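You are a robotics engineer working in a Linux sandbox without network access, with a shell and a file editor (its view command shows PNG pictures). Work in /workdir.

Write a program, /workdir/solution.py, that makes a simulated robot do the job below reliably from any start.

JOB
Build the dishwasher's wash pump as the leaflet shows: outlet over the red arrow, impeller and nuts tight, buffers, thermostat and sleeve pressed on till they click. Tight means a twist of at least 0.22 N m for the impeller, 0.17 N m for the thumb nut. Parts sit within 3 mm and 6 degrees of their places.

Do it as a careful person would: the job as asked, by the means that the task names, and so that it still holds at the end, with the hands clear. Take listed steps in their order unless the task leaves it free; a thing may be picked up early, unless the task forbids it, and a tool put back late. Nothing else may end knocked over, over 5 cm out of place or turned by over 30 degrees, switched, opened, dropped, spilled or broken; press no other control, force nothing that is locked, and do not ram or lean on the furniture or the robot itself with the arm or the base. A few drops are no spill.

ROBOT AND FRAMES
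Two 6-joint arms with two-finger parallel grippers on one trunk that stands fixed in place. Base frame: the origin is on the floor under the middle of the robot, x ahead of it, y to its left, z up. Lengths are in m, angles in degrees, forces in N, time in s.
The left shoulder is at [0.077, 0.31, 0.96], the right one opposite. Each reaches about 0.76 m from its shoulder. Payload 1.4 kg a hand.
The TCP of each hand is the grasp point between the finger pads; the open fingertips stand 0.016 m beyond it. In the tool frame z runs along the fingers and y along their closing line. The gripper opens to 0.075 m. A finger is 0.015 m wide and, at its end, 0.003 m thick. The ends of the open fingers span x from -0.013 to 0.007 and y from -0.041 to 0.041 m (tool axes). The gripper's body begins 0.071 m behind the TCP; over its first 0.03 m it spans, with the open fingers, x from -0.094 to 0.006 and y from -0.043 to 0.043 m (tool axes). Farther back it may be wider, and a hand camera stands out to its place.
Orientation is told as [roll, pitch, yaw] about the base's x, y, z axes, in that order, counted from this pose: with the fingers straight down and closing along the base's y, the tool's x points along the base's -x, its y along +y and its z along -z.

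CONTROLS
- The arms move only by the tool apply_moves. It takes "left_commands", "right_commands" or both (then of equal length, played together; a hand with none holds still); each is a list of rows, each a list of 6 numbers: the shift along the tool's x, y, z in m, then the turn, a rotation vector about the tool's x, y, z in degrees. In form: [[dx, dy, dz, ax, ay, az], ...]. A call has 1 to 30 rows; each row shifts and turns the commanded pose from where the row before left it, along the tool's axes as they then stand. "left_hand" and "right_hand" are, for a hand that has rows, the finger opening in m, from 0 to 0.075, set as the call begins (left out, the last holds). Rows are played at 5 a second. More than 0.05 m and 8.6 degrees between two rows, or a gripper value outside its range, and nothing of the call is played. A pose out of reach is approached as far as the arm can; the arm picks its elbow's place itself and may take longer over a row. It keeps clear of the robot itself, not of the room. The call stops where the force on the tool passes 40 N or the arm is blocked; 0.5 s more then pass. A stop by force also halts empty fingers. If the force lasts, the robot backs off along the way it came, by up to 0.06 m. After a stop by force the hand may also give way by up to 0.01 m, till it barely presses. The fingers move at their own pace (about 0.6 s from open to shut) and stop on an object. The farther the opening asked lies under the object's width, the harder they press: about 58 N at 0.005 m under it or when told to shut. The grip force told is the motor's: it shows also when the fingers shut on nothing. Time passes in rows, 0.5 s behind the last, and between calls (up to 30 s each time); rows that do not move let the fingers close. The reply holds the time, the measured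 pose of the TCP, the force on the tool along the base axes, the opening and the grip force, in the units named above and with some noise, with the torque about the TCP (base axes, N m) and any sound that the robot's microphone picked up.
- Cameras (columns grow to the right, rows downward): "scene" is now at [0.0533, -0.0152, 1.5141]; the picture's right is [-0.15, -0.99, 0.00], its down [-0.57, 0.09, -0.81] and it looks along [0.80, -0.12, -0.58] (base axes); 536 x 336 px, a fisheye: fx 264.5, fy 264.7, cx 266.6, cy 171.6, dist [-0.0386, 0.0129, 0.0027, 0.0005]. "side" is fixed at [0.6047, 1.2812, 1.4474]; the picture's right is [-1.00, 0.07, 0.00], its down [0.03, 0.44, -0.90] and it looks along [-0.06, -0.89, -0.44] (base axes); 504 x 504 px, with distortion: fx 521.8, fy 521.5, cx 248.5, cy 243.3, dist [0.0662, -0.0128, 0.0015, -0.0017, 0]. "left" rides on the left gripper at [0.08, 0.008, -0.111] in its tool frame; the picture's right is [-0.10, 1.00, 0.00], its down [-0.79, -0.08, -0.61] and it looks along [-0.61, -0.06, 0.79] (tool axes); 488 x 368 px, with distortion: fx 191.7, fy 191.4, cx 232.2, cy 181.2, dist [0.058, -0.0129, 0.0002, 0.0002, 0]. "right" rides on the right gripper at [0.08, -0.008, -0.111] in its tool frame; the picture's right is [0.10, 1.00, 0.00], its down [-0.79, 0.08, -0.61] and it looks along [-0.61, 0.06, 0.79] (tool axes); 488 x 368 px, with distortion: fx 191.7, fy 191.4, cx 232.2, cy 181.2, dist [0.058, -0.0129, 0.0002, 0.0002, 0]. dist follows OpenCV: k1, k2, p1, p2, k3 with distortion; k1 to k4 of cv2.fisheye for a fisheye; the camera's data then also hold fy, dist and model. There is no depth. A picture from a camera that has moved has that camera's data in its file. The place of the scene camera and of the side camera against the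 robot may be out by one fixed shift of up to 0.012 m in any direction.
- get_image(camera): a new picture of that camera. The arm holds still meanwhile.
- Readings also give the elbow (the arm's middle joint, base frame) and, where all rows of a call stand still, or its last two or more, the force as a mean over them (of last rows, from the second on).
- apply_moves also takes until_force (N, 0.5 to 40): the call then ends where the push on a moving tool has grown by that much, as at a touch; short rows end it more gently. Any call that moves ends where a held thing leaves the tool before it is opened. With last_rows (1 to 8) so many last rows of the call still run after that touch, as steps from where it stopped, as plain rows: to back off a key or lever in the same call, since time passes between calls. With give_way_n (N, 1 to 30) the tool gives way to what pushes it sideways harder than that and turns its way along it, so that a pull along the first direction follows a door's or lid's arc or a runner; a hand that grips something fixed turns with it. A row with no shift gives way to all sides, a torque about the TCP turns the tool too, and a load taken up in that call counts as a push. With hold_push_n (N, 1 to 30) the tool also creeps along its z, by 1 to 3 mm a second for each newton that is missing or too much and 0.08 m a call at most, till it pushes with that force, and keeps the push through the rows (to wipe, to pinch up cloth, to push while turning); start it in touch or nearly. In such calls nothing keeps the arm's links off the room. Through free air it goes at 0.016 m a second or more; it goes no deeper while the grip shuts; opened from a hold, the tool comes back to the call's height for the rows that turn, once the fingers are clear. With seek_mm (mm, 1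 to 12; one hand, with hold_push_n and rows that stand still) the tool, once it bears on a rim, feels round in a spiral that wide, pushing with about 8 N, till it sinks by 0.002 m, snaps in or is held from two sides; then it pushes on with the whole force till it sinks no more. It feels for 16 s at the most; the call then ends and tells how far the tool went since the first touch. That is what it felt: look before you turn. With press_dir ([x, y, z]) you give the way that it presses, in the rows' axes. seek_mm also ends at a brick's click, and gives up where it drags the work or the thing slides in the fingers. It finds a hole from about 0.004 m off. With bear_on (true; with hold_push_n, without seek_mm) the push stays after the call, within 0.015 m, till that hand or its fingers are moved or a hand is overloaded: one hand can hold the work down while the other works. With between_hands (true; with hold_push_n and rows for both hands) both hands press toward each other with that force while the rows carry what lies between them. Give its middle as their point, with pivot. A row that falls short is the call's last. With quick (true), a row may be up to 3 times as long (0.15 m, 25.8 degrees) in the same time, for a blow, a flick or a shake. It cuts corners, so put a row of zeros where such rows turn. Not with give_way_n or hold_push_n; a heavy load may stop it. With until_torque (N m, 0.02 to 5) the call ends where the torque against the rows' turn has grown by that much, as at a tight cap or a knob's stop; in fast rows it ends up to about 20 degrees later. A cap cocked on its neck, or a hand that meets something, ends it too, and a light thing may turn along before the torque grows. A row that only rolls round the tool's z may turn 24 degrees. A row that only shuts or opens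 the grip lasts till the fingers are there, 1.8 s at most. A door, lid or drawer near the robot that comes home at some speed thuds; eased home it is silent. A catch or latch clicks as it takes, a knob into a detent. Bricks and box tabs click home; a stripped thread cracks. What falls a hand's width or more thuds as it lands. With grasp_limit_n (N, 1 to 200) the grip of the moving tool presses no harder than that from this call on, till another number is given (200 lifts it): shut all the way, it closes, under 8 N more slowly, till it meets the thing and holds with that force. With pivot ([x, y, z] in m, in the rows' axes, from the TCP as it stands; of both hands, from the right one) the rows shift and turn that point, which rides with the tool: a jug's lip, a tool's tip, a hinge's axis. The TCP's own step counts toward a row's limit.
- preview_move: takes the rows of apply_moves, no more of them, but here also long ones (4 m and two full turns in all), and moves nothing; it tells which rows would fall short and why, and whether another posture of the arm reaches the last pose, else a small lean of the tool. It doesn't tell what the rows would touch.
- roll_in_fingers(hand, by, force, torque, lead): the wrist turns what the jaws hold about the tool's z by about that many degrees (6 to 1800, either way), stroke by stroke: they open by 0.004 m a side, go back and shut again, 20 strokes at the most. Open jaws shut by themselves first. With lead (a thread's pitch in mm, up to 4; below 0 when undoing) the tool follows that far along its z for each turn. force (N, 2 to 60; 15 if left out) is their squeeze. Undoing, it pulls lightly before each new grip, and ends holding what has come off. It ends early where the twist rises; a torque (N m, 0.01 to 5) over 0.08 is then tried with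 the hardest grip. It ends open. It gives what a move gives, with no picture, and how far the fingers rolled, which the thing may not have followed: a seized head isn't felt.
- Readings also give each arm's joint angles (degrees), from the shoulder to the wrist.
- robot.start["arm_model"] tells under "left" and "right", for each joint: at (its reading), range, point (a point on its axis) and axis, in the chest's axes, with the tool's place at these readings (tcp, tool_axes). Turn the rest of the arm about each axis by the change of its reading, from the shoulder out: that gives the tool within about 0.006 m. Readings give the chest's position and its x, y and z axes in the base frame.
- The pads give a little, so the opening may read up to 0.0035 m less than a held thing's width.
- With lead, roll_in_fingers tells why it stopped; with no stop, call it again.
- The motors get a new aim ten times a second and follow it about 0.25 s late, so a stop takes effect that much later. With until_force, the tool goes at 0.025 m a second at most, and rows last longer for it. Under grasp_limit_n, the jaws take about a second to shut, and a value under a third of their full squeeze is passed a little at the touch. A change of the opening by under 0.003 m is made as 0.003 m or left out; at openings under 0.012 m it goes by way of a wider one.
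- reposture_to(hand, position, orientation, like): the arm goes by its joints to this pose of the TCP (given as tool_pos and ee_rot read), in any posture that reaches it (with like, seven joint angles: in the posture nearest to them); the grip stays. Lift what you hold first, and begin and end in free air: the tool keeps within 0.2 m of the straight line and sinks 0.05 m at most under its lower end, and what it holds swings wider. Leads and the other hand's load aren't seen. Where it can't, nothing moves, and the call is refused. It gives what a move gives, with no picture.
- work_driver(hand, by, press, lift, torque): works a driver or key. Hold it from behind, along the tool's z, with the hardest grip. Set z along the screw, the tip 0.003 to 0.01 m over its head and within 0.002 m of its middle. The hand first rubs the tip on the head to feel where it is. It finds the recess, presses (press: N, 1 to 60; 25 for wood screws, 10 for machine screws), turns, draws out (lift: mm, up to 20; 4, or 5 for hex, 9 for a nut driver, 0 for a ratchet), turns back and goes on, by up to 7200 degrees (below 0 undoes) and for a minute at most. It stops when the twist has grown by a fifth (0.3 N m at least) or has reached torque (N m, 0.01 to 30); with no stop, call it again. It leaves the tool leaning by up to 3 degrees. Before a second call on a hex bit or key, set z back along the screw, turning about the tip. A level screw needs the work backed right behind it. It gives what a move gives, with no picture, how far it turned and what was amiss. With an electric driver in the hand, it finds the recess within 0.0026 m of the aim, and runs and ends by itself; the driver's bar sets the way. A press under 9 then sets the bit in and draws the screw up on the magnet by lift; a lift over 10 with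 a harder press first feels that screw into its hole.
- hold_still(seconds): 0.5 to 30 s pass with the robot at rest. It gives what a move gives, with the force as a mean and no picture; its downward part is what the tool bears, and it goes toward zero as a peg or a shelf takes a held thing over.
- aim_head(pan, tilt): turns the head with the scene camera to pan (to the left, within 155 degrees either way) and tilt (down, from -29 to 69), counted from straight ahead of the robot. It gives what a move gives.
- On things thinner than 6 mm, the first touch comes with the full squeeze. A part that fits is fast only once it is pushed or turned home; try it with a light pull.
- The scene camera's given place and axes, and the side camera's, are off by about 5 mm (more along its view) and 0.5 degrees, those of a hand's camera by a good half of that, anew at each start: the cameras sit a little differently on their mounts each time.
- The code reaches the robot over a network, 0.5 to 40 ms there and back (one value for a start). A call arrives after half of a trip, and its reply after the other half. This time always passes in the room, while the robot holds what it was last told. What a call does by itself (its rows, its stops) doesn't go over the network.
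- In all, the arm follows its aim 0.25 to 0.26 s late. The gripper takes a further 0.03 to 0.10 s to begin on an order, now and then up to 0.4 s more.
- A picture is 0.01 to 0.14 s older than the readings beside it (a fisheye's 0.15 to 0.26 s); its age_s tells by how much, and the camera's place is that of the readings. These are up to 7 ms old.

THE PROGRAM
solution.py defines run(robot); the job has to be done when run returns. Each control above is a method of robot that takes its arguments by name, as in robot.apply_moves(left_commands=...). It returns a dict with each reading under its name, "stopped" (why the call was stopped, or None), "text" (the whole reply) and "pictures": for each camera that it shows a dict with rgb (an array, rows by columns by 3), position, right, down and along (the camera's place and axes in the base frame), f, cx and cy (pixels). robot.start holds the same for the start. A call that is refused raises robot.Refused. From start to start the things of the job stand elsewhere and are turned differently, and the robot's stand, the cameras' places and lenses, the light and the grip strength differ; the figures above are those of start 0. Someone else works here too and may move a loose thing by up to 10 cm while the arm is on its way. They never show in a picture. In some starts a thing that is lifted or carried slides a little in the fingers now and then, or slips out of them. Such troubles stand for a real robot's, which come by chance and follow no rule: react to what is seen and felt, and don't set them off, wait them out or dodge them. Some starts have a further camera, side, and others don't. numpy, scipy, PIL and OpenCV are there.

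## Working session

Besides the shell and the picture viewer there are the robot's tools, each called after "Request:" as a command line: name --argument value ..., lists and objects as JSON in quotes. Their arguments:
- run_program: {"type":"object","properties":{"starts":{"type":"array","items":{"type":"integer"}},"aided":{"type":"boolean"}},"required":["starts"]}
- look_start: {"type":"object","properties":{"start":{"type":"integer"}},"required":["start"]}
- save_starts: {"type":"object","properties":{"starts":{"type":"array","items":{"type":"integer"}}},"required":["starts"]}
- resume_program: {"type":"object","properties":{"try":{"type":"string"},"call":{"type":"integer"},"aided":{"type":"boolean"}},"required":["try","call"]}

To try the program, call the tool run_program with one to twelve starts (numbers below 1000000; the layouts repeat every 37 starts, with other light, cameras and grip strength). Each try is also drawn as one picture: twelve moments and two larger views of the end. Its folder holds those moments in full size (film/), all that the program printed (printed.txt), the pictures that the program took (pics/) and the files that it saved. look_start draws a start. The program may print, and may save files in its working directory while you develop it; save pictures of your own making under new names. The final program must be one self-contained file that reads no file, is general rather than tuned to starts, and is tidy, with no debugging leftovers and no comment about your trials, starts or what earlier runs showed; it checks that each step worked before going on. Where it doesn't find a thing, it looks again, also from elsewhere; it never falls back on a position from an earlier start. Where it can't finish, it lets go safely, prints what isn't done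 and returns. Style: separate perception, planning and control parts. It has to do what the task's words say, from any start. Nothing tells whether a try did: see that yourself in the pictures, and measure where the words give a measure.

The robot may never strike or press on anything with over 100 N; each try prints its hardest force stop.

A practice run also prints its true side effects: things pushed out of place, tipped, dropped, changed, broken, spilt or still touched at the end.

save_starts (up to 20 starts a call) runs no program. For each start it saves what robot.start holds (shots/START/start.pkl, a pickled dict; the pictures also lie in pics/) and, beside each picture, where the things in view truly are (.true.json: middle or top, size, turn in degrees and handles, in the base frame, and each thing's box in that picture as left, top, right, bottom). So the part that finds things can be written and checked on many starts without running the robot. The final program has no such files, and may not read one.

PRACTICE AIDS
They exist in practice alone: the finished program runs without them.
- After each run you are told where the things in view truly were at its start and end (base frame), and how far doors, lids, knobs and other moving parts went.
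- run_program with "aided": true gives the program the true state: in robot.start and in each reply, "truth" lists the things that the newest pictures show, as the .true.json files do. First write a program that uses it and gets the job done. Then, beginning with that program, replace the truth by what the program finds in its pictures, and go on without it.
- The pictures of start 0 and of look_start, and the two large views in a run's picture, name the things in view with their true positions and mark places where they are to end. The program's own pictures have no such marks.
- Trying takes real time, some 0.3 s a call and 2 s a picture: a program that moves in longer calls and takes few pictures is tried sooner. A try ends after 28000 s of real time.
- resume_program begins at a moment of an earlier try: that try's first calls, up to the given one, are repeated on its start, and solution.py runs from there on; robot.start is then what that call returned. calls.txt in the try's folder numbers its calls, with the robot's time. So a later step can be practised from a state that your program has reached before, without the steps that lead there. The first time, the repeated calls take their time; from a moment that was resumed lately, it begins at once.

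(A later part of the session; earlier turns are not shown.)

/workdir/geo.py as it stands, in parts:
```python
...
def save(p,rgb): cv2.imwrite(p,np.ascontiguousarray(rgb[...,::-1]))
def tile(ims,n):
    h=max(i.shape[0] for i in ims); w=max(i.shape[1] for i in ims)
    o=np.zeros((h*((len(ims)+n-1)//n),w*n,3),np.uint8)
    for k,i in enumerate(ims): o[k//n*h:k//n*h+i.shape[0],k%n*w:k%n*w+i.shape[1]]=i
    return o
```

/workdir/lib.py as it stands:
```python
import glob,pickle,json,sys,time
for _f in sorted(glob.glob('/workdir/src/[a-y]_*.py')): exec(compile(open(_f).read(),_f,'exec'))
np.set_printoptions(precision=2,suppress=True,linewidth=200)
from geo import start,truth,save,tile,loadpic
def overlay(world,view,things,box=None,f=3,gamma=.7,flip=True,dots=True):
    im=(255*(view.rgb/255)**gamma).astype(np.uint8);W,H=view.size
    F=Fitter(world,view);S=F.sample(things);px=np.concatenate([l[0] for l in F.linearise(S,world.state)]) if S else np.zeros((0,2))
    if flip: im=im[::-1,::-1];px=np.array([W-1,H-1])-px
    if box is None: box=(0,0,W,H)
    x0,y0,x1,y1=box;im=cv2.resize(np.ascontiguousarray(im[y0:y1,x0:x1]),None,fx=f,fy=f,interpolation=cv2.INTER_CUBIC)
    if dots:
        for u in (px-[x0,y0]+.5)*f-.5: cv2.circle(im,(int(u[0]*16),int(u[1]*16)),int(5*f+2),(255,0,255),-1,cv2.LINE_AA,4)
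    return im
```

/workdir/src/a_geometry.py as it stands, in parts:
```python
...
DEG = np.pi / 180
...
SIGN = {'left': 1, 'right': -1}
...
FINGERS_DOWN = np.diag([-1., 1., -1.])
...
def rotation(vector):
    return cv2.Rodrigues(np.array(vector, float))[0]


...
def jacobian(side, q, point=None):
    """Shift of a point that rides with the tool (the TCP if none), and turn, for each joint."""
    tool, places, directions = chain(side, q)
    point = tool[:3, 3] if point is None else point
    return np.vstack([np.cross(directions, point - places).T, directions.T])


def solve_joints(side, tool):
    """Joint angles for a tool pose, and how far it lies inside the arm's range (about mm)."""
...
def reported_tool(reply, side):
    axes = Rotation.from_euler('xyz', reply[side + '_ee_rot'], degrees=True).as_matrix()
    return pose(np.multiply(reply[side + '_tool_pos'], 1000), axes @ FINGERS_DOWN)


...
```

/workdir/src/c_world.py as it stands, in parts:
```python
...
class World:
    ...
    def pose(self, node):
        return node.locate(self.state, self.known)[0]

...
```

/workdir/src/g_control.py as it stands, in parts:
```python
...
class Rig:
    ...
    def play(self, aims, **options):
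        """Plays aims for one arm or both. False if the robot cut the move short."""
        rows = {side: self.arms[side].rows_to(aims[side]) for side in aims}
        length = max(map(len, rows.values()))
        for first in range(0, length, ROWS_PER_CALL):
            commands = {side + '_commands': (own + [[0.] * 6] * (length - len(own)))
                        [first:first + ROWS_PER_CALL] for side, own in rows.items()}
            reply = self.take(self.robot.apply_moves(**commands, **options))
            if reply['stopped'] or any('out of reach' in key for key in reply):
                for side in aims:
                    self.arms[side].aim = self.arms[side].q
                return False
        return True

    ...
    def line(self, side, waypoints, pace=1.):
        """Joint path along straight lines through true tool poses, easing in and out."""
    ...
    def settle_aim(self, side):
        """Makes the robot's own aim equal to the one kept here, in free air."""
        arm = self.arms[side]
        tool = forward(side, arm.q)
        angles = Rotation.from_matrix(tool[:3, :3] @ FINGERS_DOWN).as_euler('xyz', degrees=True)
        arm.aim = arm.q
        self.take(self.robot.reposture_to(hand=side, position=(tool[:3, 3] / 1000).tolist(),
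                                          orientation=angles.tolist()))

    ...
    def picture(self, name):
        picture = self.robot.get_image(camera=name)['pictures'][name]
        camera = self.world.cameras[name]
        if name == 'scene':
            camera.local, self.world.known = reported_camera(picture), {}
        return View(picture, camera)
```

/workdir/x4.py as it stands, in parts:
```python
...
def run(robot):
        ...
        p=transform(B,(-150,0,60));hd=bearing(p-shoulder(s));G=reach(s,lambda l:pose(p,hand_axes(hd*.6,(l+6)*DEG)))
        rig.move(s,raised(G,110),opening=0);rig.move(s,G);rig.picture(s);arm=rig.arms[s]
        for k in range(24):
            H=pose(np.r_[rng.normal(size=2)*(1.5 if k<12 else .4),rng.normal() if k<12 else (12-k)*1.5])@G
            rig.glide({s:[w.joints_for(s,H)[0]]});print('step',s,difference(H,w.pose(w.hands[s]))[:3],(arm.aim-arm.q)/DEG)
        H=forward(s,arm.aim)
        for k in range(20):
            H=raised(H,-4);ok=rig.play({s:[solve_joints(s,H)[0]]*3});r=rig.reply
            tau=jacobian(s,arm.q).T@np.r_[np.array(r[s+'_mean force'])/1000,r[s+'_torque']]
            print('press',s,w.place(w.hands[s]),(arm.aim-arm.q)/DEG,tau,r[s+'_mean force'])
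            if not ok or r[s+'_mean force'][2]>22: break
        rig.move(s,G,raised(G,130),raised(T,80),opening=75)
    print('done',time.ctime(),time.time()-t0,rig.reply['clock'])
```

Request:
run_program --starts '[31,22,8,33,15,20,29,11]'

```text
start 31: the program ran to its end; ended at 111 s after 115 calls; force stops 0; side effects: none; picture: runs/008_start31/film.png
truly, at the start (base frame, m): wash motor middle [0.47, -0.03, 0.804], turned -90.0 degrees; slinger ring middle [0.345, 0.35, 0.748], turned -90.0 degrees; seal plate middle [0.548, 0.315, 0.751], turned -90.0 degrees; seal seat middle [0.345, 0.3, 0.75], turned -90.0 degrees; spring seal middle [0.345, 0.248, 0.751], turned -90.0 degrees; housing gasket middle [0.558, 0.188, 0.754], turned -90.0 degrees; heater tube middle [0.423, 0.33, 0.758], turned -90.0 degrees; guide ring middle [0.438, 0.225, 0.754], turned -90.0 degrees; pump housing middle [0.548, -0.278, 0.781], turned -90.0 degrees; clamp ring middle [0.488, -0.405, 0.75], turned -90.0 degrees; motor capacitor middle [0.418, -0.232, 0.774], turned -90.0 degrees; impeller middle [0.358, 0.18, 0.752], turned -90.0 degrees; thumb nut middle [0.345, -0.25, 0.751], turned -90.0 degrees; thumb nut middle [0.284, -0.274, 0.749], turned 25.0 degrees; thumb nut middle [0.286, -0.351, 0.747], turned 106.0 degrees; thermostat middle [0.329, -0.381, 0.751], turned 121.0 degrees
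truly, at the end (base frame, m): wash motor middle [0.47, -0.03, 0.804], turned -90.0 degrees; slinger ring middle [0.345, 0.35, 0.748], turned -90.0 degrees; seal plate middle [0.548, 0.315, 0.751], turned -90.0 degrees; seal seat middle [0.345, 0.3, 0.75], turned -90.0 degrees; spring seal middle [0.345, 0.248, 0.751], turned -90.0 degrees; housing gasket middle [0.558, 0.188, 0.754], turned -90.0 degrees; heater tube middle [0.423, 0.33, 0.758], turned -90.0 degrees; guide ring middle [0.438, 0.225, 0.754], turned -90.0 degrees; pump housing middle [0.548, -0.278, 0.781], turned -90.0 degrees; clamp ring middle [0.488, -0.405, 0.75], turned -90.0 degrees; motor capacitor middle [0.418, -0.232, 0.774], turned -90.0 degrees; impeller middle [0.358, 0.18, 0.752], turned -90.0 degrees; thumb nut middle [0.345, -0.25, 0.751], turned -90.0 degrees; thumb nut middle [0.284, -0.274, 0.749], turned 25.0 degrees; thumb nut middle [0.286, -0.351, 0.747], turned 106.0 degrees; thermostat middle [0.329, -0.381, 0.751], turned 121.0 degrees
5]
step right [-0.19 -0.5  -0.76] [-0.44  0.64  0.44 -0.54  0.38 -0.24]
step right [ 0.01 -0.01 -0.07] [-0.44  0.58  0.47 -0.61  0.41  0.37]
step right [ 0.21 -0.53 -0.37] [-0.53  0.56  0.62 -0.78  0.44  0.4 ]
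step right [0.13 0.85 0.59] [-0.35  0.6   0.32 -0.49  0.28  0.41]
step right [-1.72 -0.56 -0.96] [ 0.02  0.56 -0.32 -0.67 -0.41  0.38]
press right [325.98 -29.5  780.06] [ 0.1   0.39 -0.13 -0.81 -0.38  0.31] [0.07 0.2  0.91 0.61 0.04 0.03] [-1.97, -1.81, 0.74]
press right [327.16 -28.02 778.03] [ 0.11  0.57  0.09 -0.87 -0.45  0.36] [ 0.05 -0.24  0.22  0.28  0.01 -0.01] [-0.99, -0.71, 1.41]
press right [327.34 -27.95 773.24] [ 0.11  0.3   0.37 -1.1  -0.41  0.38] [-0.13 -0.14  0.45  0.39 -0.04  0.01] [-1.05, -1.48, 1.34]
press right [328.31 -27.18 770.32] [ 0.15  0.39  0.5  -1.09 -0.46  0.32] [ 0.05 -0.32  0.13  0.21  0.02 -0.  ] [-0.9, -0.71, 1.47]
press right [329.49 -26.01 767.4 ] [ 0.14  0.52  0.51 -0.82 -0.43  0.28] [-0.03 -0.53 -0.4  -0.09  0.05 -0.05] [0.19, 0.19, 1.4]
press right [330.67 -25.13 764.68] [ 0.18  0.62  0.7  -0.89 -0.44  0.3 ] [ 0.05 -0.55 -0.3  -0.03  0.01 -0.  ] [-0.17, 0.01, 1.61]
press right [330.15 -25.25 760.1 ] [ 0.14  0.6   0.55 -0.73 -0.42  0.34] [-0.06 -0.62 -0.4  -0.08  0.    0.01] [0.23, -0.07, 1.69]
press right [329.63 -24.88 755.32] [ 0.02  0.43  0.64 -0.78 -0.35  0.38] [-0.15 -0.52 -0.28 -0.03 -0.06  0.01] [0.2, -0.31, 1.51]
press right [329.62 -25.19 753.33] [ 0.03  0.85  0.51 -0.97 -0.33  0.35] [ 0.06 -1.49 -0.71 -0.04  0.04 -0.05] [-0.61, -0.25, 4.48]
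press right [329.62 -25.29 753.03] [ 0.04  1.48  0.58 -1.67 -0.33  0.34] [ 0.04 -2.22 -0.78  0.14  0.04  0.03] [-1.27, -1.26, 7.21]
press right [329.62 -25.   752.43] [ 0.01  2.03  0.71 -2.35 -0.32  0.37] [ 0.03 -3.07 -0.86  0.34 -0.   -0.  ] [-2.33, -2.19, 10.33]
press right [329.62 -25.   752.23] [ 0.01  2.68  0.78 -3.07 -0.32  0.37] [ 0.11 -3.58 -0.79  0.54  0.08  0.01] [-3.32, -2.95, 12.41]
press right [329.72 -25.1  751.93] [ 0.03  3.32  0.82 -3.76 -0.33  0.35] [ 0.01 -4.67 -1.12  0.63 -0.02 -0.03] [-4.03, -3.75, 16.0]
press right [329.71 -25.2  751.93] [ 0.04  4.03  0.85 -4.49 -0.33  0.34] [-0.02 -5.39 -1.36  0.62 -0.03  0.  ] [-4.4, -4.4, 18.19]
press right [330.11 -25.5  751.73] [ 0.09  4.68  0.92 -5.23 -0.29  0.21] [ 0.33 -6.23 -1.54  0.83  0.08  0.  ] [-5.68, -4.4, 21.34]
press right [329.91 -25.3  751.43] [ 0.05  5.35  0.92 -5.89 -0.31  0.15] [ 0.19 -7.37 -1.82  0.92  0.01  0.03] [-6.41, -5.68, 25.05]
done Wed Dec 30 20:39:46 2026 123.94994950294495 110.5

start 22: the program ran to its end; ended at 112 s after 116 calls; force stops 0; side effects: none; picture: runs/008_start22/film.png
truly, at the start (base frame, m): wash motor middle [0.523, 0.108, 0.804], turned -91.0 degrees; slinger ring middle [0.355, 0.584, 0.745], turned 17.0 degrees; seal plate middle [0.598, 0.465, 0.751], turned -90.0 degrees; seal seat middle [0.395, 0.45, 0.75], turned -90.0 degrees; spring seal middle [0.373, 0.398, 0.751], turned -99.0 degrees; housing gasket middle [0.608, 0.338, 0.754], turned -90.0 degrees; heater tube middle [0.473, 0.48, 0.758], turned -90.0 degrees; guide ring middle [0.488, 0.375, 0.754], turned -90.0 degrees; pump housing middle [0.598, -0.128, 0.781], turned -90.0 degrees; clamp ring middle [0.538, -0.255, 0.75], turned -90.0 degrees; motor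 capacitor middle [0.468, -0.082, 0.774], turned -90.0 degrees; impeller middle [0.408, 0.33, 0.752], turned -90.0 degrees; thumb nut middle [0.395, -0.1, 0.751], turned -90.0 degrees; thumb nut middle [0.395, -0.16, 0.751], turned -90.0 degrees; thumb nut middle [0.355, -0.152, 0.753], turned -91.0 degrees; thermostat middle [0.52, -0.149, 0.751], turned -179.0 degrees
truly, at the end (base frame, m): wash motor middle [0.523, 0.108, 0.804], turned -91.0 degrees; slinger ring middle [0.355, 0.584, 0.745], turned 17.0 degrees; seal plate middle [0.598, 0.465, 0.751], turned -90.0 degrees; seal seat middle [0.395, 0.45, 0.75], turned -90.0 degrees; spring seal middle [0.373, 0.398, 0.751], turned -99.0 degrees; housing gasket middle [0.608, 0.338, 0.754], turned -90.0 degrees; heater tube middle [0.473, 0.48, 0.758], turned -90.0 degrees; guide ring middle [0.488, 0.375, 0.754], turned -90.0 degrees; pump housing middle [0.598, -0.128, 0.781], turned -90.0 degrees; clamp ring middle [0.538, -0.255, 0.75], turned -90.0 degrees; motor capacitor middle [0.468, -0.082, 0.774], turned -90.0 degrees; impeller middle [0.408, 0.33, 0.752], turned -90.0 degrees; thumb nut middle [0.395, -0.1, 0.751], turned -90.0 degrees; thumb nut middle [0.395, -0.16, 0.751], turned -90.0 degrees; thumb nut middle [0.355, -0.152, 0.753], turned -91.0 degrees; thermostat middle [0.52, -0.149, 0.751], turned -179.0 degrees
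-0.29 -0.33] [ 0.02 -0.72 -0.54 -0.17  0.06  0.02] [0.44, 0.51, 1.31]
press right [365.27 119.17 771.1 ] [-0.15  1.3  -0.4   0.26 -0.3  -0.36] [ 0.09 -0.99 -0.73 -0.25  0.05  0.02] [0.43, 0.7, 1.71]
press right [365.33 119.53 767.6 ] [-0.14  1.31 -0.3   0.19 -0.39 -0.38] [-0.   -0.69 -0.4  -0.06  0.01  0.03] [0.11, 0.04, 1.38]
press right [364.81 118.98 764.23] [-0.18  1.52 -0.56  0.19 -0.28 -0.33] [ 0.12 -0.83 -0.48 -0.09  0.08 -0.07] [-0.19, 0.27, 1.64]
press right [364.87 118.73 759.53] [-0.13  1.32 -0.31 -0.04 -0.37 -0.35] [ 0.28 -0.37  0.09  0.27  0.1   0.04] [-1.1, -0.71, 1.28]
press right [365.33 119.09 756.32] [-0.14  1.44 -0.38  0.09 -0.26 -0.27] [ 0.22 -0.53 -0.16  0.07  0.08 -0.01] [-0.72, -0.32, 1.25]
press right [365.42 118.77 754.73] [-0.1   1.67 -0.22 -0.39 -0.31 -0.3 ] [ 0.26 -1.02  0.5   0.94  0.04  0.05] [-3.21, -3.49, 3.85]
press right [365.42 118.77 754.53] [-0.1   2.09 -0.11 -0.92 -0.31 -0.3 ] [ 0.31 -2.07 -0.47  0.48  0.04 -0.01] [-2.32, -2.02, 5.31]
press right [365.41 118.86 754.23] [-0.11  2.48  0.02 -1.45 -0.31 -0.29] [ 0.41 -2.59 -0.65  0.56  0.07  0.01] [-2.68, -2.25, 6.58]
press right [365.11 119.06 753.73] [-0.15  2.89  0.08 -1.92 -0.3  -0.25] [ 0.26 -2.64  0.08  1.25  0.06  0.06] [-4.47, -5.19, 7.9]
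press right [365.11 119.15 753.53] [-0.15  3.32  0.18 -2.45 -0.3  -0.25] [ 0.32 -4.03 -1.38  0.49  0.08 -0.02] [-2.71, -2.53, 9.57]
press right [365.11 119.15 753.23] [-0.15  3.76  0.22 -2.93 -0.3  -0.25] [ 0.4  -4.09 -0.68  1.21  0.04  0.02] [-4.76, -4.97, 10.98]
press right [364.91 119.24 753.03] [-0.18  4.23  0.24 -3.42 -0.29 -0.22] [ 0.43 -4.91 -1.37  0.92  0.07  0.06] [-4.07, -4.14, 12.22]
press right [364.71 119.34 752.73] [-0.21  4.7   0.23 -3.88 -0.28 -0.2 ] [ 0.16 -5.47 -1.34  1.19 -0.03  0.12] [-4.48, -5.64, 13.94]
press right [364.95 119.58 752.6 ] [-0.21  5.08  0.44 -4.59 -0.25 -0.27] [ 0.49 -5.37 -0.49  1.97  0.09  0.14] [-7.07, -8.12, 15.1]
press right [364.85 119.78 752.4 ] [-0.23  5.54  0.46 -5.08 -0.25 -0.25] [ 0.27 -6.01 -1.11  1.67 -0.01  0.13] [-6.04, -7.37, 15.95]
press right [364.95 119.78 752.1 ] [-0.21  5.92  0.64 -5.73 -0.29 -0.25] [ 0.68 -6.93 -1.63  1.58  0.12  0.08] [-6.71, -6.88, 17.76]
press right [365.05 119.88 751.89] [-0.21  6.17  1.11 -6.68 -0.27 -0.22] [ 0.39 -7.32 -1.33  2.08  0.05  0.11] [-7.57, -8.94, 19.45]
press right [365.05 119.98 751.58] [-0.22  6.65  1.08 -7.13 -0.27 -0.21] [ 0.3  -7.58 -1.22  2.32 -0.01  0.12] [-8.08, -9.86, 20.44]
done Wed Dec 30 20:40:26 2026 124.78054571151733 112.0

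start 8: the program ran to its end; ended at 115 s after 117 calls; force stops 0; side effects: none; picture: runs/008_start8/film.png
truly, at the start (base frame, m): wash motor middle [0.52, 0.02, 0.804], turned -90.0 degrees; slinger ring middle [0.365, 0.477, 0.745], turned 165.0 degrees; seal plate middle [0.598, 0.365, 0.751], turned -90.0 degrees; seal seat middle [0.395, 0.35, 0.75], turned -90.0 degrees; spring seal middle [0.395, 0.298, 0.751], turned -90.0 degrees; housing gasket middle [0.608, 0.238, 0.754], turned -90.0 degrees; heater tube middle [0.473, 0.38, 0.758], turned -90.0 degrees; guide ring middle [0.488, 0.275, 0.754], turned -90.0 degrees; pump housing middle [0.598, -0.228, 0.781], turned -90.0 degrees; clamp ring middle [0.538, -0.355, 0.75], turned -90.0 degrees; motor capacitor middle [0.468, -0.182, 0.774], turned -90.0 degrees; impeller middle [0.408, 0.23, 0.752], turned -90.0 degrees; thumb nut middle [0.395, -0.2, 0.751], turned -90.0 degrees; thumb nut middle [0.427, -0.242, 0.751], turned -133.0 degrees; thumb nut middle [0.37, -0.336, 0.751], turned 113.0 degrees; thermostat middle [0.468, -0.24, 0.758], turned -90.0 degrees
truly, at the end (base frame, m): wash motor middle [0.52, 0.02, 0.804], turned -90.0 degrees; slinger ring middle [0.365, 0.477, 0.745], turned 165.0 degrees; seal plate middle [0.598, 0.365, 0.751], turned -90.0 degrees; seal seat middle [0.395, 0.35, 0.75], turned -90.0 degrees; spring seal middle [0.395, 0.298, 0.751], turned -90.0 degrees; housing gasket middle [0.608, 0.238, 0.754], turned -90.0 degrees; heater tube middle [0.473, 0.38, 0.758], turned -90.0 degrees; guide ring middle [0.488, 0.275, 0.754], turned -90.0 degrees; pump housing middle [0.598, -0.228, 0.781], turned -90.0 degrees; clamp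 ring middle [0.538, -0.355, 0.75], turned -90.0 degrees; motor capacitor middle [0.468, -0.182, 0.774], turned -90.0 degrees; impeller middle [0.408, 0.23, 0.752], turned -90.0 degrees; thumb nut middle [0.395, -0.2, 0.751], turned -90.0 degrees; thumb nut middle [0.427, -0.242, 0.751], turned -133.0 degrees; thumb nut middle [0.37, -0.336, 0.751], turned 113.0 degrees; thermostat middle [0.468, -0.24, 0.758], turned -90.0 degrees
 -0.86  0.11  0.19] [-0.1  -0.64 -0.13  0.15 -0.03 -0.02] [-0.5, -0.75, 1.87]
press right [365.54  37.21 776.29] [ 0.23  0.62  0.73 -0.7   0.04  0.15] [-0.   -0.81 -0.63 -0.19  0.01 -0.04] [0.37, 0.5, 1.68]
press right [364.71  36.68 771.92] [ 0.17  0.67  0.57 -0.71  0.13  0.23] [-0.2  -0.53 -0.15  0.08 -0.08  0.  ] [-0.08, -0.69, 1.45]
press right [365.18  37.04 768.72] [ 0.21  0.75  0.61 -0.71  0.05  0.17] [-0.1  -0.62 -0.44 -0.11 -0.07 -0.  ] [0.33, 0.11, 1.34]
press right [365.25  37.01 765.12] [ 0.22  0.81  0.62 -0.77  0.05  0.17] [ 0.15 -0.69 -0.46 -0.09  0.07 -0.02] [-0.07, 0.42, 1.56]
press right [364.62  36.76 759.05] [ 0.15  0.43  0.84 -0.97  0.17  0.28] [ 0.09 -0.48 -0.21  0.03 -0.01  0.01] [-0.24, 0.01, 1.27]
press right [365.49  37.83 756.82] [ 0.16  0.7   0.72 -0.68  0.1   0.21] [-0.08 -0.62 -0.36 -0.06 -0.02 -0.03] [0.08, -0.07, 1.43]
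press right [364.96  37.1  752.76] [ 0.18  0.8   0.54 -0.68  0.06  0.2 ] [-0.07 -0.38 -0.25 -0.03 -0.04  0.01] [0.25, 0.04, 0.91]
press right [365.14  37.47 749.45] [ 0.17  0.83  0.68 -0.86  0.06  0.21] [-0.3  -1.6  -0.65  0.05 -0.06 -0.03] [-0.22, -1.08, 4.1]
press right [365.14  37.57 749.45] [ 0.16  1.36  0.8  -1.5   0.07  0.22] [-0.2  -2.11 -0.71  0.2  -0.08  0.01] [-0.89, -1.53, 5.7]
press right [365.04  37.57 749.25] [ 0.15  1.89  0.84 -2.08  0.07  0.23] [-0.26 -2.71 -0.88  0.28 -0.1  -0.  ] [-1.24, -2.06, 7.4]
press right [365.04  37.57 749.05] [ 0.15  2.42  0.9  -2.67  0.07  0.23] [-0.29 -3.28 -0.85  0.49 -0.1   0.02] [-2.03, -3.08, 9.28]
press right [364.84  37.66 748.85] [ 0.09  2.94  0.97 -3.3   0.19  0.3 ] [-0.33 -3.63 -0.36  0.99 -0.12  0.04] [-3.73, -5.07, 11.19]
press right [364.84  37.56 748.66] [ 0.1   3.5   0.97 -3.86  0.19  0.29] [-0.16 -4.71 -1.08  0.76 -0.08  0.03] [-3.75, -4.57, 13.4]
press right [364.84  37.56 748.56] [ 0.1   4.06  0.99 -4.44  0.19  0.29] [-0.25 -4.97 -0.99  0.94 -0.14  0.07] [-4.15, -5.34, 14.44]
press right [364.84  37.96 748.35] [ 0.07  4.57  1.08 -5.03  0.16  0.22] [-0.14 -5.51 -0.41  1.58 -0.11  0.08] [-6.59, -7.65, 17.15]
press right [365.04  37.76 748.25] [ 0.07  5.13  1.11 -5.65  0.25  0.22] [-0.07 -6.56 -1.09  1.41 -0.1   0.04] [-6.51, -7.21, 19.41]
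press right [364.84  37.85 748.05] [ 0.04  5.71  1.06 -6.17  0.23  0.15] [-0.12 -7.12 -0.96  1.72 -0.14  0.06] [-7.54, -8.48, 21.5]
press right [364.74  37.95 747.85] [-0.01  6.26  1.07 -6.77  0.34  0.21] [-0.09 -7.63 -1.21  1.69 -0.15  0.11] [-7.6, -8.61, 22.71]
done Wed Dec 30 20:40:28 2026 130.78207874298096 115.0

start 33: the program crashed; ended at 11 s after 12 calls; force stops 0; side effects: none; picture: runs/008_start33/film.png
truly, at the start (base frame, m): wash motor middle [0.57, 0.12, 0.804], turned -90.0 degrees; slinger ring middle [0.445, 0.5, 0.748], turned -90.0 degrees; seal plate middle [0.648, 0.465, 0.751], turned -90.0 degrees; seal seat middle [0.445, 0.45, 0.75], turned -90.0 degrees; spring seal middle [0.411, 0.586, 0.747], turned -63.0 degrees; housing gasket middle [0.658, 0.338, 0.754], turned -90.0 degrees; heater tube middle [0.523, 0.48, 0.758], turned -90.0 degrees; guide ring middle [0.538, 0.375, 0.754], turned -90.0 degrees; pump housing middle [0.648, -0.128, 0.781], turned -90.0 degrees; clamp ring middle [0.588, -0.255, 0.75], turned -90.0 degrees; motor capacitor middle [0.518, -0.082, 0.774], turned -90.0 degrees; impeller middle [0.458, 0.33, 0.752], turned -90.0 degrees; thumb nut middle [0.445, -0.1, 0.751], turned -90.0 degrees; thumb nut middle [0.388, -0.131, 0.747], turned -41.0 degrees; thumb nut middle [0.445, -0.22, 0.751], turned -90.0 degrees; thermostat middle [0.496, -0.123, 0.751], turned -172.0 degrees
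truly, at the end (base frame, m): wash motor middle [0.57, 0.12, 0.804], turned -90.0 degrees; slinger ring middle [0.445, 0.5, 0.748], turned -90.0 degrees; seal plate middle [0.648, 0.465, 0.751], turned -90.0 degrees; seal seat middle [0.445, 0.45, 0.75], turned -90.0 degrees; spring seal middle [0.411, 0.586, 0.747], turned -63.0 degrees; housing gasket middle [0.658, 0.338, 0.754], turned -90.0 degrees; heater tube middle [0.523, 0.48, 0.758], turned -90.0 degrees; guide ring middle [0.538, 0.375, 0.754], turned -90.0 degrees; pump housing middle [0.648, -0.128, 0.781], turned -90.0 degrees; clamp ring middle [0.588, -0.255, 0.75], turned -90.0 degrees; motor capacitor middle [0.518, -0.082, 0.774], turned -90.0 degrees; impeller middle [0.458, 0.33, 0.752], turned -90.0 degrees; thumb nut middle [0.445, -0.1, 0.751], turned -90.0 degrees; thumb nut middle [0.388, -0.131, 0.747], turned -41.0 degrees; thumb nut middle [0.445, -0.22, 0.751], turned -90.0 degrees; thermostat middle [0.496, -0.123, 0.751], turned -172.0 degrees
t0 Wed Dec 30 20:37:44 2026 /workdir/runs/008_start33 True
0.8 [ 0.01  0.01 -0.01  0.    0.    0.09]
1.5 [0. 0. 0. 0. 0. 0.]
0.42043287 [582. 108. 740.] 0.0
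Traceback (most recent call last):
  File "solution.py", line 967, in run
    rig.glide({s:rig.line(s,[vantage(w,s,transform(B,(x,y*g,0)),d,hd*g,ln)]) for s,g in SIGN.items()})
                 ~~~~~~~~^^^^^^^^^^^^^^^^^^^^^^^^^^^^^^^^^^^^^^^^^^^^^^^^^^^
  File "solution.py", line 904, in line
    raise Trouble('a pose is out of reach')
<run_path>.Trouble: a pose is out of reach

start 15: the program ran to its end; ended at 116 s after 119 calls; force stops 0; side effects: none; picture: runs/008_start15/film.png
truly, at the start (base frame, m): wash motor middle [0.57, -0.08, 0.804], turned -90.0 degrees; slinger ring middle [0.445, 0.3, 0.748], turned -90.0 degrees; seal plate middle [0.648, 0.265, 0.751], turned -90.0 degrees; seal seat middle [0.445, 0.25, 0.75], turned -90.0 degrees; spring seal middle [0.445, 0.198, 0.751], turned -90.0 degrees; housing gasket middle [0.658, 0.138, 0.754], turned -90.0 degrees; heater tube middle [0.523, 0.28, 0.758], turned -90.0 degrees; guide ring middle [0.538, 0.175, 0.754], turned -90.0 degrees; pump housing middle [0.648, -0.328, 0.781], turned -90.0 degrees; clamp ring middle [0.588, -0.455, 0.75], turned -90.0 degrees; motor capacitor middle [0.518, -0.282, 0.774], turned -90.0 degrees; impeller middle [0.458, 0.13, 0.752], turned -90.0 degrees; thumb nut middle [0.445, -0.3, 0.751], turned -90.0 degrees; thumb nut middle [0.474, -0.565, 0.747], turned -146.0 degrees; thumb nut middle [0.39, -0.379, 0.747], turned 99.0 degrees; thermostat middle [0.548, -0.334, 0.751], turned 146.0 degrees
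truly, at the end (base frame, m): wash motor middle [0.57, -0.08, 0.804], turned -90.0 degrees; slinger ring middle [0.445, 0.3, 0.748], turned -90.0 degrees; seal plate middle [0.648, 0.265, 0.751], turned -90.0 degrees; seal seat middle [0.445, 0.25, 0.75], turned -90.0 degrees; spring seal middle [0.445, 0.198, 0.751], turned -90.0 degrees; housing gasket middle [0.658, 0.138, 0.754], turned -90.0 degrees; heater tube middle [0.523, 0.28, 0.758], turned -90.0 degrees; guide ring middle [0.538, 0.175, 0.754], turned -90.0 degrees; pump housing middle [0.648, -0.328, 0.781], turned -90.0 degrees; clamp ring middle [0.588, -0.455, 0.75], turned -90.0 degrees; motor capacitor middle [0.518, -0.282, 0.774], turned -90.0 degrees; impeller middle [0.458, 0.13, 0.752], turned -90.0 degrees; thumb nut middle [0.445, -0.3, 0.751], turned -90.0 degrees; thumb nut middle [0.474, -0.565, 0.747], turned -146.0 degrees; thumb nut middle [0.39, -0.379, 0.747], turned 99.0 degrees; thermostat middle [0.548, -0.334, 0.751], turned 146.0 degrees

step right [0.1  0.51 0.82] [-0.07  0.55 -0.41 -0.11 -0.27 -0.41]
step right [ 0.16 -0.56 -0.29] [ 0.18  0.58  0.4  -0.14 -0.32 -0.31]
step right [ 1.04 -0.57 -0.51] [ 0.12  0.71  0.42 -0.42 -0.39 -0.32]
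press right [412.12 -71.58 779.74] [ 0.12  0.65  0.5  -0.66 -0.34 -0.3 ] [-0.1  -0.63 -0.2   0.1  -0.06  0.01] [-0.43, -0.53, 1.93]
press right [412.39 -71.5  776.14] [ 0.11  0.72  0.48 -0.61 -0.28 -0.21] [-0.23 -0.59 -0.49 -0.16 -0.08  0.05] [0.75, -0.27, 1.27]
press right [412.15 -71.72 771.66] [ 0.13  0.66  0.47 -0.64 -0.31 -0.22] [-0.09 -0.61 -0.44 -0.1  -0.02  0.07] [0.46, -0.16, 1.48]
press right [412.33 -71.34 768.76] [ 0.09  0.81  0.5  -0.72 -0.27 -0.19] [ 0.01 -0.8  -0.72 -0.27 -0.01  0.04] [0.77, 0.39, 1.61]
press right [412.39 -71.76 764.18] [ 0.15  0.71  0.53 -0.75 -0.32 -0.24] [-0.01 -0.6  -0.4  -0.07 -0.02  0.02] [0.21, 0.07, 1.53]
press right [411.85 -71.59 759.3 ] [ 0.09  0.65  0.38 -0.55 -0.29 -0.18] [ 0.02 -0.3   0.03  0.14  0.04  0.03] [-0.54, -0.38, 1.15]
press right [411.83 -71.51 756.21] [ 0.07  0.83  0.29 -0.54 -0.26 -0.17] [-0.12 -0.46 -0.1   0.11 -0.07  0.05] [-0.28, -0.57, 1.53]
press right [411.9  -71.63 752.32] [ 0.1   0.8   0.4  -0.72 -0.3  -0.19] [ 0.09 -0.55 -0.34 -0.06  0.03  0.03] [0.04, 0.17, 1.38]
press right [412.08 -71.44 750.72] [ 0.09  1.12  0.54 -1.17 -0.29 -0.18] [-0.24 -1.93 -0.76  0.06 -0.1   0.07] [-0.67, -1.21, 5.44]
press right [411.88 -71.24 750.52] [ 0.05  1.7   0.6  -1.82 -0.28 -0.15] [-0.14 -2.37 -0.94  0.09 -0.05  0.04] [-1.0, -1.09, 6.75]
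press right [412.08 -71.54 750.32] [ 0.1   2.27  0.67 -2.45 -0.3  -0.19] [-0.11 -3.17 -0.98  0.34 -0.01  0.05] [-2.24, -1.83, 9.52]
press right [411.78 -71.44 750.32] [ 0.07  2.92  0.67 -3.1  -0.28 -0.16] [-0.09 -3.48 -0.82  0.55 -0.04  0.08] [-3.23, -2.44, 10.88]
press right [411.88 -71.54 750.02] [ 0.09  3.49  0.71 -3.72 -0.29 -0.18] [ 0.01 -4.48 -1.06  0.68 -0.03  0.06] [-4.43, -2.86, 13.91]
press right [411.98 -71.84 749.83] [ 0.13  4.1   0.71 -4.32 -0.31 -0.22] [-0.03 -5.08 -0.91  0.99 -0.03  0.06] [-5.83, -3.83, 16.28]
press right [411.68 -71.45 749.53] [ 0.02  4.68  0.75 -4.97 -0.17 -0.11] [ 0.12 -5.79 -0.9   1.19  0.01  0.09] [-7.28, -4.44, 18.71]
press right [411.58 -71.35 749.33] [-0.    5.3   0.74 -5.58 -0.16 -0.1 ] [-0.18 -6.31 -1.09  1.25 -0.1   0.1 ] [-7.16, -5.16, 20.28]
press right [411.58 -71.35 749.13] [ 0.    5.92  0.71 -6.17 -0.2  -0.19] [ 0.11 -7.22 -1.17  1.44 -0.02  0.07] [-8.96, -5.44, 23.23]
done Wed Dec 30 20:39:54 2026 130.4999384880066 115.8

start 20: the program crashed; ended at 11 s after 12 calls; force stops 0; side effects: none; picture: runs/008_start20/film.png
truly, at the start (base frame, m): wash motor middle [0.574, 0.056, 0.804], turned -92.0 degrees; slinger ring middle [0.445, 0.45, 0.748], turned -90.0 degrees; seal plate middle [0.648, 0.415, 0.751], turned -90.0 degrees; seal seat middle [0.414, 0.524, 0.746], turned 110.0 degrees; spring seal middle [0.445, 0.348, 0.751], turned -90.0 degrees; housing gasket middle [0.658, 0.288, 0.754], turned -90.0 degrees; heater tube middle [0.523, 0.43, 0.758], turned -90.0 degrees; guide ring middle [0.538, 0.325, 0.754], turned -90.0 degrees; pump housing middle [0.648, -0.178, 0.781], turned -90.0 degrees; clamp ring middle [0.588, -0.305, 0.75], turned -90.0 degrees; motor capacitor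 middle [0.518, -0.132, 0.774], turned -90.0 degrees; impeller middle [0.458, 0.28, 0.752], turned -90.0 degrees; thumb nut middle [0.445, -0.15, 0.751], turned -90.0 degrees; thumb nut middle [0.445, -0.21, 0.751], turned -90.0 degrees; thumb nut middle [0.39, -0.243, 0.747], turned -119.0 degrees; thermostat middle [0.502, -0.197, 0.751], turned 140.0 degrees
truly, at the end (base frame, m): wash motor middle [0.574, 0.056, 0.804], turned -92.0 degrees; seal plate middle [0.648, 0.415, 0.751], turned -90.0 degrees; spring seal middle [0.445, 0.348, 0.751], turned -90.0 degrees; housing gasket middle [0.658, 0.288, 0.754], turned -90.0 degrees; heater tube middle [0.523, 0.43, 0.758], turned -90.0 degrees; guide ring middle [0.538, 0.325, 0.754], turned -90.0 degrees; pump housing middle [0.648, -0.178, 0.781], turned -90.0 degrees; clamp ring middle [0.588, -0.305, 0.75], turned -90.0 degrees; motor capacitor middle [0.518, -0.132, 0.774], turned -90.0 degrees; impeller middle [0.458, 0.28, 0.752], turned -90.0 degrees; thumb nut middle [0.445, -0.15, 0.751], turned -90.0 degrees; thumb nut middle [0.445, -0.21, 0.751], turned -90.0 degrees; thumb nut middle [0.39, -0.243, 0.747], turned -119.0 degrees; thermostat middle [0.502, -0.197, 0.751], turned 140.0 degrees; inlet sleeve middle [0.668, -0.305, 0.764], turned -90.0 degrees; rubber buffer middle [0.517, -0.419, 0.749], turned 39.0 degrees
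t0 Wed Dec 30 20:38:19 2026 /workdir/runs/008_start20 True
0.8 [0. 0. 0. 0. 0. 0.]
1.5 [0. 0. 0. 0. 0. 0.]
0.6474629 [570.  72. 740.] -2.0
Traceback (most recent call last):
  File "solution.py", line 967, in run
    rig.glide({s:rig.line(s,[vantage(w,s,transform(B,(x,y*g,0)),d,hd*g,ln)]) for s,g in SIGN.items()})
                 ~~~~~~~~^^^^^^^^^^^^^^^^^^^^^^^^^^^^^^^^^^^^^^^^^^^^^^^^^^^
  File "solution.py", line 904, in line
    raise Trouble('a pose is out of reach')
<run_path>.Trouble: a pose is out of reach

start 29: the program ran to its end; ended at 116 s after 118 calls; force stops 0; side effects: none; picture: runs/008_start29/film.png
truly, at the start (base frame, m): wash motor middle [0.574, 0.063, 0.804], turned -87.0 degrees; slinger ring middle [0.445, 0.45, 0.748], turned -90.0 degrees; seal plate middle [0.648, 0.415, 0.751], turned -90.0 degrees; seal seat middle [0.445, 0.4, 0.75], turned -90.0 degrees; spring seal middle [0.445, 0.348, 0.751], turned -90.0 degrees; housing gasket middle [0.658, 0.288, 0.754], turned -90.0 degrees; heater tube middle [0.523, 0.43, 0.758], turned -90.0 degrees; guide ring middle [0.538, 0.325, 0.754], turned -90.0 degrees; pump housing middle [0.65, -0.181, 0.781], turned -90.0 degrees; clamp ring middle [0.59, -0.308, 0.75], turned -90.0 degrees; motor capacitor middle [0.52, -0.135, 0.774], turned -90.0 degrees; impeller middle [0.458, 0.28, 0.752], turned -90.0 degrees; thumb nut middle [0.447, -0.153, 0.751], turned -90.0 degrees; thumb nut middle [0.436, -0.248, 0.751], turned -66.0 degrees; thumb nut middle [0.5, -0.178, 0.751], turned 101.0 degrees; thermostat middle [0.593, -0.395, 0.747], turned -75.0 degrees
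truly, at the end (base frame, m): wash motor middle [0.574, 0.063, 0.804], turned -87.0 degrees; slinger ring middle [0.445, 0.45, 0.748], turned -90.0 degrees; seal plate middle [0.648, 0.415, 0.751], turned -90.0 degrees; seal seat middle [0.445, 0.4, 0.75], turned -90.0 degrees; spring seal middle [0.445, 0.348, 0.751], turned -90.0 degrees; housing gasket middle [0.658, 0.288, 0.754], turned -90.0 degrees; heater tube middle [0.523, 0.43, 0.758], turned -90.0 degrees; guide ring middle [0.538, 0.325, 0.754], turned -90.0 degrees; pump housing middle [0.65, -0.181, 0.781], turned -90.0 degrees; clamp ring middle [0.59, -0.308, 0.75], turned -90.0 degrees; motor capacitor middle [0.52, -0.135, 0.774], turned -90.0 degrees; impeller middle [0.458, 0.28, 0.752], turned -90.0 degrees; thumb nut middle [0.447, -0.153, 0.751], turned -90.0 degrees; thumb nut middle [0.436, -0.248, 0.751], turned -66.0 degrees; thumb nut middle [0.5, -0.178, 0.751], turned 101.0 degrees; thermostat middle [0.593, -0.395, 0.747], turned -75.0 degrees
0.08 -0.45 -0.07 -0.26] [-0.01 -0.44 -0.09  0.12  0.01  0.05] [-0.34, -0.52, 1.2]
press right [403.25  69.03 775.19] [ 0.08  0.85  0.25 -0.47 -0.02 -0.15] [-0.21 -0.53 -0.28 -0.   -0.1   0.09] [0.41, -0.32, 1.2]
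press right [403.3   68.79 770.7 ] [ 0.12  0.76  0.32 -0.53 -0.1  -0.27] [ 0.08 -0.63 -0.28  0.02  0.05 -0.02] [-0.33, -0.09, 1.44]
press right [404.08  69.85 768.26] [ 0.07  0.79  0.62 -0.69  0.02 -0.16] [-0.   -0.56 -0.34 -0.08  0.    0.03] [0.13, 0.05, 1.1]
press right [403.63  69.8  763.68] [ 0.04  0.8   0.44 -0.53  0.03 -0.13] [-0.12 -0.57 -0.36 -0.06 -0.06  0.04] [0.39, 0.03, 1.18]
press right [403.6   70.15 759.78] [ 0.04  0.79  0.49 -0.53 -0.06 -0.13] [ 0.01 -0.79 -0.48 -0.09 -0.01  0.05] [0.21, 0.11, 1.63]
press right [403.77  70.22 756.38] [ 0.01  0.8   0.63 -0.71  0.04 -0.11] [-0.13 -0.73 -0.53 -0.17 -0.04  0.  ] [0.54, 0.21, 1.32]
press right [403.12  69.47 751.42] [ 0.03  0.84  0.33 -0.55  0.   -0.11] [-0.06 -0.68 -0.25  0.07 -0.01  0.02] [-0.22, -0.45, 1.66]
press right [403.48  69.73 748.01] [ 0.06  0.92  0.3  -0.46 -0.07 -0.16] [-0.12 -0.71 -0.46 -0.13 -0.07  0.04] [0.39, 0.01, 1.35]
press right [403.17  69.91 746.01] [-0.01  1.15  0.37 -0.8   0.05 -0.08] [-0.34 -1.34 -0.29  0.29 -0.12  0.08] [-0.71, -1.85, 3.57]
press right [403.17  70.01 745.81] [-0.02  1.59  0.48 -1.35  0.05 -0.07] [-0.35 -2.28 -0.78  0.21 -0.1   0.  ] [-0.91, -1.9, 5.49]
press right [403.17  70.   745.71] [-0.02  2.07  0.54 -1.89  0.05 -0.07] [-0.16 -2.72 -0.76  0.4  -0.08  0.05] [-1.89, -2.52, 6.85]
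press right [403.36  69.8  745.51] [ 0.01  2.54  0.57 -2.4   0.04 -0.11] [ 0.12 -3.42 -0.93  0.53 -0.01  0.03] [-2.93, -2.8, 8.66]
press right [403.36  70.   745.31] [-0.    2.99  0.67 -2.94  0.05 -0.09] [-0.1  -3.71 -0.68  0.87 -0.08  0.03] [-3.8, -4.27, 10.0]
press right [403.46  70.   745.11] [ 0.01  3.47  0.71 -3.46  0.04 -0.1 ] [-0.21 -4.52 -1.02  0.87 -0.14  0.05] [-4.04, -4.85, 11.79]
press right [403.36  70.1  745.01] [-0.01  3.97  0.71 -3.97  0.05 -0.08] [ 0.01 -4.76 -0.78  1.19 -0.05  0.08] [-5.3, -5.67, 12.95]
press right [403.16  70.29 744.81] [-0.04  4.48  0.69 -4.45  0.02 -0.15] [-0.11 -5.39 -0.75  1.43 -0.09  0.11] [-6.26, -7.1, 14.82]
press right [403.16  70.39 744.6 ] [-0.05  4.97  0.69 -4.94  0.02 -0.14] [-0.06 -5.98 -0.7   1.73 -0.09  0.08] [-7.45, -8.12, 16.72]
press right [403.16  70.39 744.4 ] [-0.08  5.46  0.7  -5.48  0.13 -0.11] [-0.1  -6.48 -0.46  2.14 -0.1   0.11] [-8.84, -9.72, 18.63]
done Wed Dec 30 20:40:27 2026 129.43139958381653 115.9

start 11: the program ran to its end; ended at 113 s after 117 calls; force stops 0; side effects: none; picture: runs/008_start11/film.png
truly, at the start (base frame, m): wash motor middle [0.52, -0.03, 0.804], turned -90.0 degrees; slinger ring middle [0.395, 0.35, 0.748], turned -90.0 degrees; seal plate middle [0.598, 0.315, 0.751], turned -90.0 degrees; seal seat middle [0.395, 0.3, 0.75], turned -90.0 degrees; spring seal middle [0.342, 0.213, 0.747], turned -105.0 degrees; housing gasket middle [0.608, 0.188, 0.754], turned -90.0 degrees; heater tube middle [0.473, 0.33, 0.758], turned -90.0 degrees; guide ring middle [0.488, 0.225, 0.754], turned -90.0 degrees; pump housing middle [0.598, -0.278, 0.781], turned -90.0 degrees; clamp ring middle [0.538, -0.405, 0.75], turned -90.0 degrees; motor capacitor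 middle [0.468, -0.232, 0.774], turned -90.0 degrees; impeller middle [0.408, 0.18, 0.753], turned -90.0 degrees; thumb nut middle [0.395, -0.25, 0.751], turned -90.0 degrees; thumb nut middle [0.468, -0.527, 0.747], turned -82.0 degrees; thumb nut middle [0.386, -0.38, 0.751], turned 85.0 degrees; thermostat middle [0.338, -0.285, 0.747], turned 89.0 degrees
truly, at the end (base frame, m): wash motor middle [0.52, -0.03, 0.804], turned -90.0 degrees; slinger ring middle [0.395, 0.35, 0.748], turned -90.0 degrees; seal plate middle [0.598, 0.315, 0.751], turned -90.0 degrees; seal seat middle [0.395, 0.3, 0.75], turned -90.0 degrees; spring seal middle [0.342, 0.213, 0.747], turned -105.0 degrees; housing gasket middle [0.608, 0.188, 0.754], turned -90.0 degrees; heater tube middle [0.473, 0.33, 0.758], turned -90.0 degrees; guide ring middle [0.488, 0.225, 0.754], turned -90.0 degrees; pump housing middle [0.598, -0.278, 0.781], turned -90.0 degrees; clamp ring middle [0.538, -0.405, 0.75], turned -90.0 degrees; motor capacitor middle [0.468, -0.232, 0.774], turned -90.0 degrees; impeller middle [0.408, 0.18, 0.753], turned -90.0 degrees; thumb nut middle [0.395, -0.25, 0.751], turned -90.0 degrees; thumb nut middle [0.468, -0.527, 0.747], turned -82.0 degrees; thumb nut middle [0.386, -0.38, 0.751], turned 85.0 degrees; thermostat middle [0.338, -0.285, 0.747], turned 89.0 degrees
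 -0.1 ]
step right [ 1.29 -1.16  0.77] [-0.12  0.82  0.17 -0.08  0.22  0.31]
step right [ 0.59 -0.01  0.08] [-0.24  0.85  0.22 -0.27 -0.15  0.34]
step right [0.87 0.38 0.16] [-0.27  0.84  0.25 -0.46 -0.07  0.38]
press right [364.68 -12.14 778.85] [-0.27  0.78  0.2  -0.36 -0.07  0.38] [ 0.15 -0.51 -0.39 -0.11  0.08 -0.04] [-0.07, 0.46, 1.19]
press right [365.45 -11.96 775.84] [-0.22  0.86  0.33 -0.46 -0.06  0.33] [ 0.29 -0.68 -0.39 -0.05  0.16 -0.07] [-0.56, 0.48, 1.75]
press right [365.72 -11.89 771.65] [-0.21  0.8   0.38 -0.46 -0.07  0.31] [ 0.01 -0.58 -0.46 -0.14  0.01 -0.03] [0.24, 0.31, 1.3]
press right [365.89 -11.72 767.45] [-0.21  0.74  0.44 -0.45 -0.07  0.31] [ 0.17 -0.6  -0.39 -0.06  0.07  0.  ] [-0.13, 0.35, 1.51]
press right [366.16 -11.64 763.96] [-0.19  0.78  0.53 -0.57 -0.07  0.29] [ 0.05 -0.62 -0.49 -0.13  0.01 -0.  ] [0.26, 0.42, 1.42]
press right [365.34 -11.97 759.79] [-0.22  0.84  0.38 -0.59 -0.09  0.34] [ 0.16 -0.74 -0.59 -0.2   0.07 -0.01] [0.15, 0.6, 1.55]
press right [365.81 -11.9  756.19] [-0.2   0.89  0.38 -0.54 -0.07  0.3 ] [ 0.06 -0.56 -0.17  0.09  0.06 -0.02] [-0.47, -0.23, 1.76]
press right [365.88 -11.43 752.29] [-0.24  0.85  0.49 -0.62 -0.05  0.34] [ 0.11 -0.65 -0.52 -0.18  0.07 -0.07] [0.1, 0.57, 1.36]
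press right [366.26 -11.44 750.09] [-0.2   1.08  0.61 -0.96 -0.07  0.3 ] [ 0.06 -1.82 -0.86 -0.06  0.02 -0.04] [-0.64, -0.3, 4.84]
press right [366.16 -11.44 749.89] [-0.21  1.66  0.66 -1.59 -0.06  0.31] [ 0.18 -2.46 -1.04  0.01  0.07 -0.06] [-1.35, -0.56, 6.75]
press right [366.16 -11.34 749.79] [-0.22  2.24  0.75 -2.26 -0.06  0.32] [ 0.29 -3.19 -1.13  0.22  0.07 -0.02] [-2.28, -1.12, 9.27]
press right [366.16 -11.34 749.59] [-0.22  2.82  0.8  -2.9  -0.06  0.32] [ 0.29 -3.44 -0.63  0.68  0.07 -0.02] [-3.94, -2.6, 11.02]
press right [366.06 -11.15 749.39] [-0.25  3.4   0.86 -3.54 -0.05  0.35] [ 0.15 -4.32 -0.97  0.67 -0.   -0.01] [-4.21, -3.26, 13.39]
press right [366.06 -11.15 749.19] [-0.25  4.    0.89 -4.16 -0.05  0.35] [ 0.36 -5.08 -0.88  0.99  0.09  0.  ] [-5.87, -4.22, 16.23]
press right [366.06 -11.05 748.99] [-0.26  4.59  0.92 -4.79 -0.05  0.36] [ 0.09 -5.86 -0.98  1.14 -0.02 -0.02] [-6.46, -5.44, 18.68]
press right [366.06 -11.05 748.89] [-0.26  5.22  0.92 -5.41 -0.05  0.36] [ 0.18 -6.39 -1.01  1.28  0.01 -0.01] [-7.27, -5.95, 20.47]
press right [366.06 -11.25 748.49] [-0.24  5.83  0.85 -5.95 -0.05  0.34] [ 0.17 -7.18 -0.9   1.62 -0.05  0.01] [-8.72, -7.28, 23.44]
done Wed Dec 30 20:39:51 2026 127.9782292842865 113.2
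```

```bash
cd /workdir; cat >> lib.py <<'E'
def readlog(d):
    f=open(f'/workdir/runs/{d}/log.pkl','rb');L=[]
    while True:
        try: L.append(pickle.load(f))
        except EOFError: return L
def plot(series,name='v/a.png',n=3,size=(520,360)):
    ims=[];C=[(200,0,0),(0,140,0),(0,0,220),(200,120,0),(160,0,160),(0,150,150),(90,90,90)]*3
    for title,sets in series:
        im=np.full((size[1],size[0],3),255,np.uint8);A=np.concatenate([np.c_[x,y] for x,y in sets]);lo,hi=A.min(0),A.max(0)+1e-9
        f=lambda p:((p-lo)/(hi-lo)*(size[0]-40,-(size[1]-50))+(20,size[1]-20)).astype(int)
        z=f(np.zeros(2));cv2.line(im,(0,int(z[1])),(size[0],int(z[1])),(200,200,200));cv2.line(im,(int(z[0]),0),(int(z[0]),size[1]),(200,200,200))
        for (x,y),c in zip(sets,C):
            for p in f(np.c_[x,y]): cv2.circle(im,tuple(map(int,p)),2,c,-1)
        cv2.putText(im,f'{title} x[{lo[0]:.2f},{hi[0]:.2f}] y[{lo[1]:.2f},{hi[1]:.2f}]',(4,16),0,.5,(0,0,0));ims.append(im)
    save(name,tile(ims,n))
E
cat > an1.py <<'E'
from lib import *
import re
S=[[] for _ in range(6)];P=[[] for _ in range(3)]
for s in (31,22,8,15,29,11):
    L=readlog(f'008_start{s}');aim={};q={};D=[];E=[]
    for name,kw,r in L:
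        if name=='reposture_to': aim[kw['hand']]=pose(np.multiply(kw['position'],1000),Rotation.from_euler('xyz',kw['orientation'],degrees=True).as_matrix()@FINGERS_DOWN)
        if name=='get_image': continue
        for h in SIGN:
            q1=solve_joints(h,reported_tool(r,h))[0]
            if h+'_commands' in kw:
                rows=kw[h+'_commands']
                for w in rows: aim[h]=aim[h]@pose(np.array(w[:3])*1000,rotation(np.array(w[3:])*DEG))
                a=solve_joints(h,aim[h])[0]
                if len(rows)==1: D.append(np.r_[a-q[h],q1-q[h]]/DEG)
                if len(rows)==3 and h+'_mean force' in r: E.append(np.r_[(a-q1)/DEG,jacobian(h,q1).T@np.r_[np.array(r[h+'_mean force'])/1000,r[h+'_torque']],SIGN[h]])
            q[h]=q1
    D=np.array(D);E=np.array(E)
    for j in range(6): S[j].append((D[:,j],D[:,6+j]))
    for j in range(3): P[j].append((E[:,1+j],E[:,7+j]))
    print(s,[[round(np.polyfit(e[:,j],e[:,6+j],1)[0],2).item() for j in(1,2,3)] for e in (E[(E[:,12]==g)&(E[:,1]>1.5)] for g in(1,-1))])
plot([(f'J{j+1}',S[j]) for j in range(6)]+[(f'tau{j+2}',P[j]) for j in range(3)])
E
python an1.py
```

```text
31 [[-1.11, 0.06, -0.31], [-1.29, -4.52, -0.15]]
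22 [[-1.24, -1.13, -0.29], [-1.29, -0.82, -0.27]]
8 [[-1.29, -3.82, -0.22], [-1.16, -0.36, -0.31]]
15 [[-1.12, -1.17, -0.35], [-1.13, -0.77, -0.31]]
29 [[-1.31, -0.33, -0.31], [-1.09, 0.32, -0.45]]
11 [[-1.15, -1.24, -0.31], [-1.14, 0.3, -0.35]]
```

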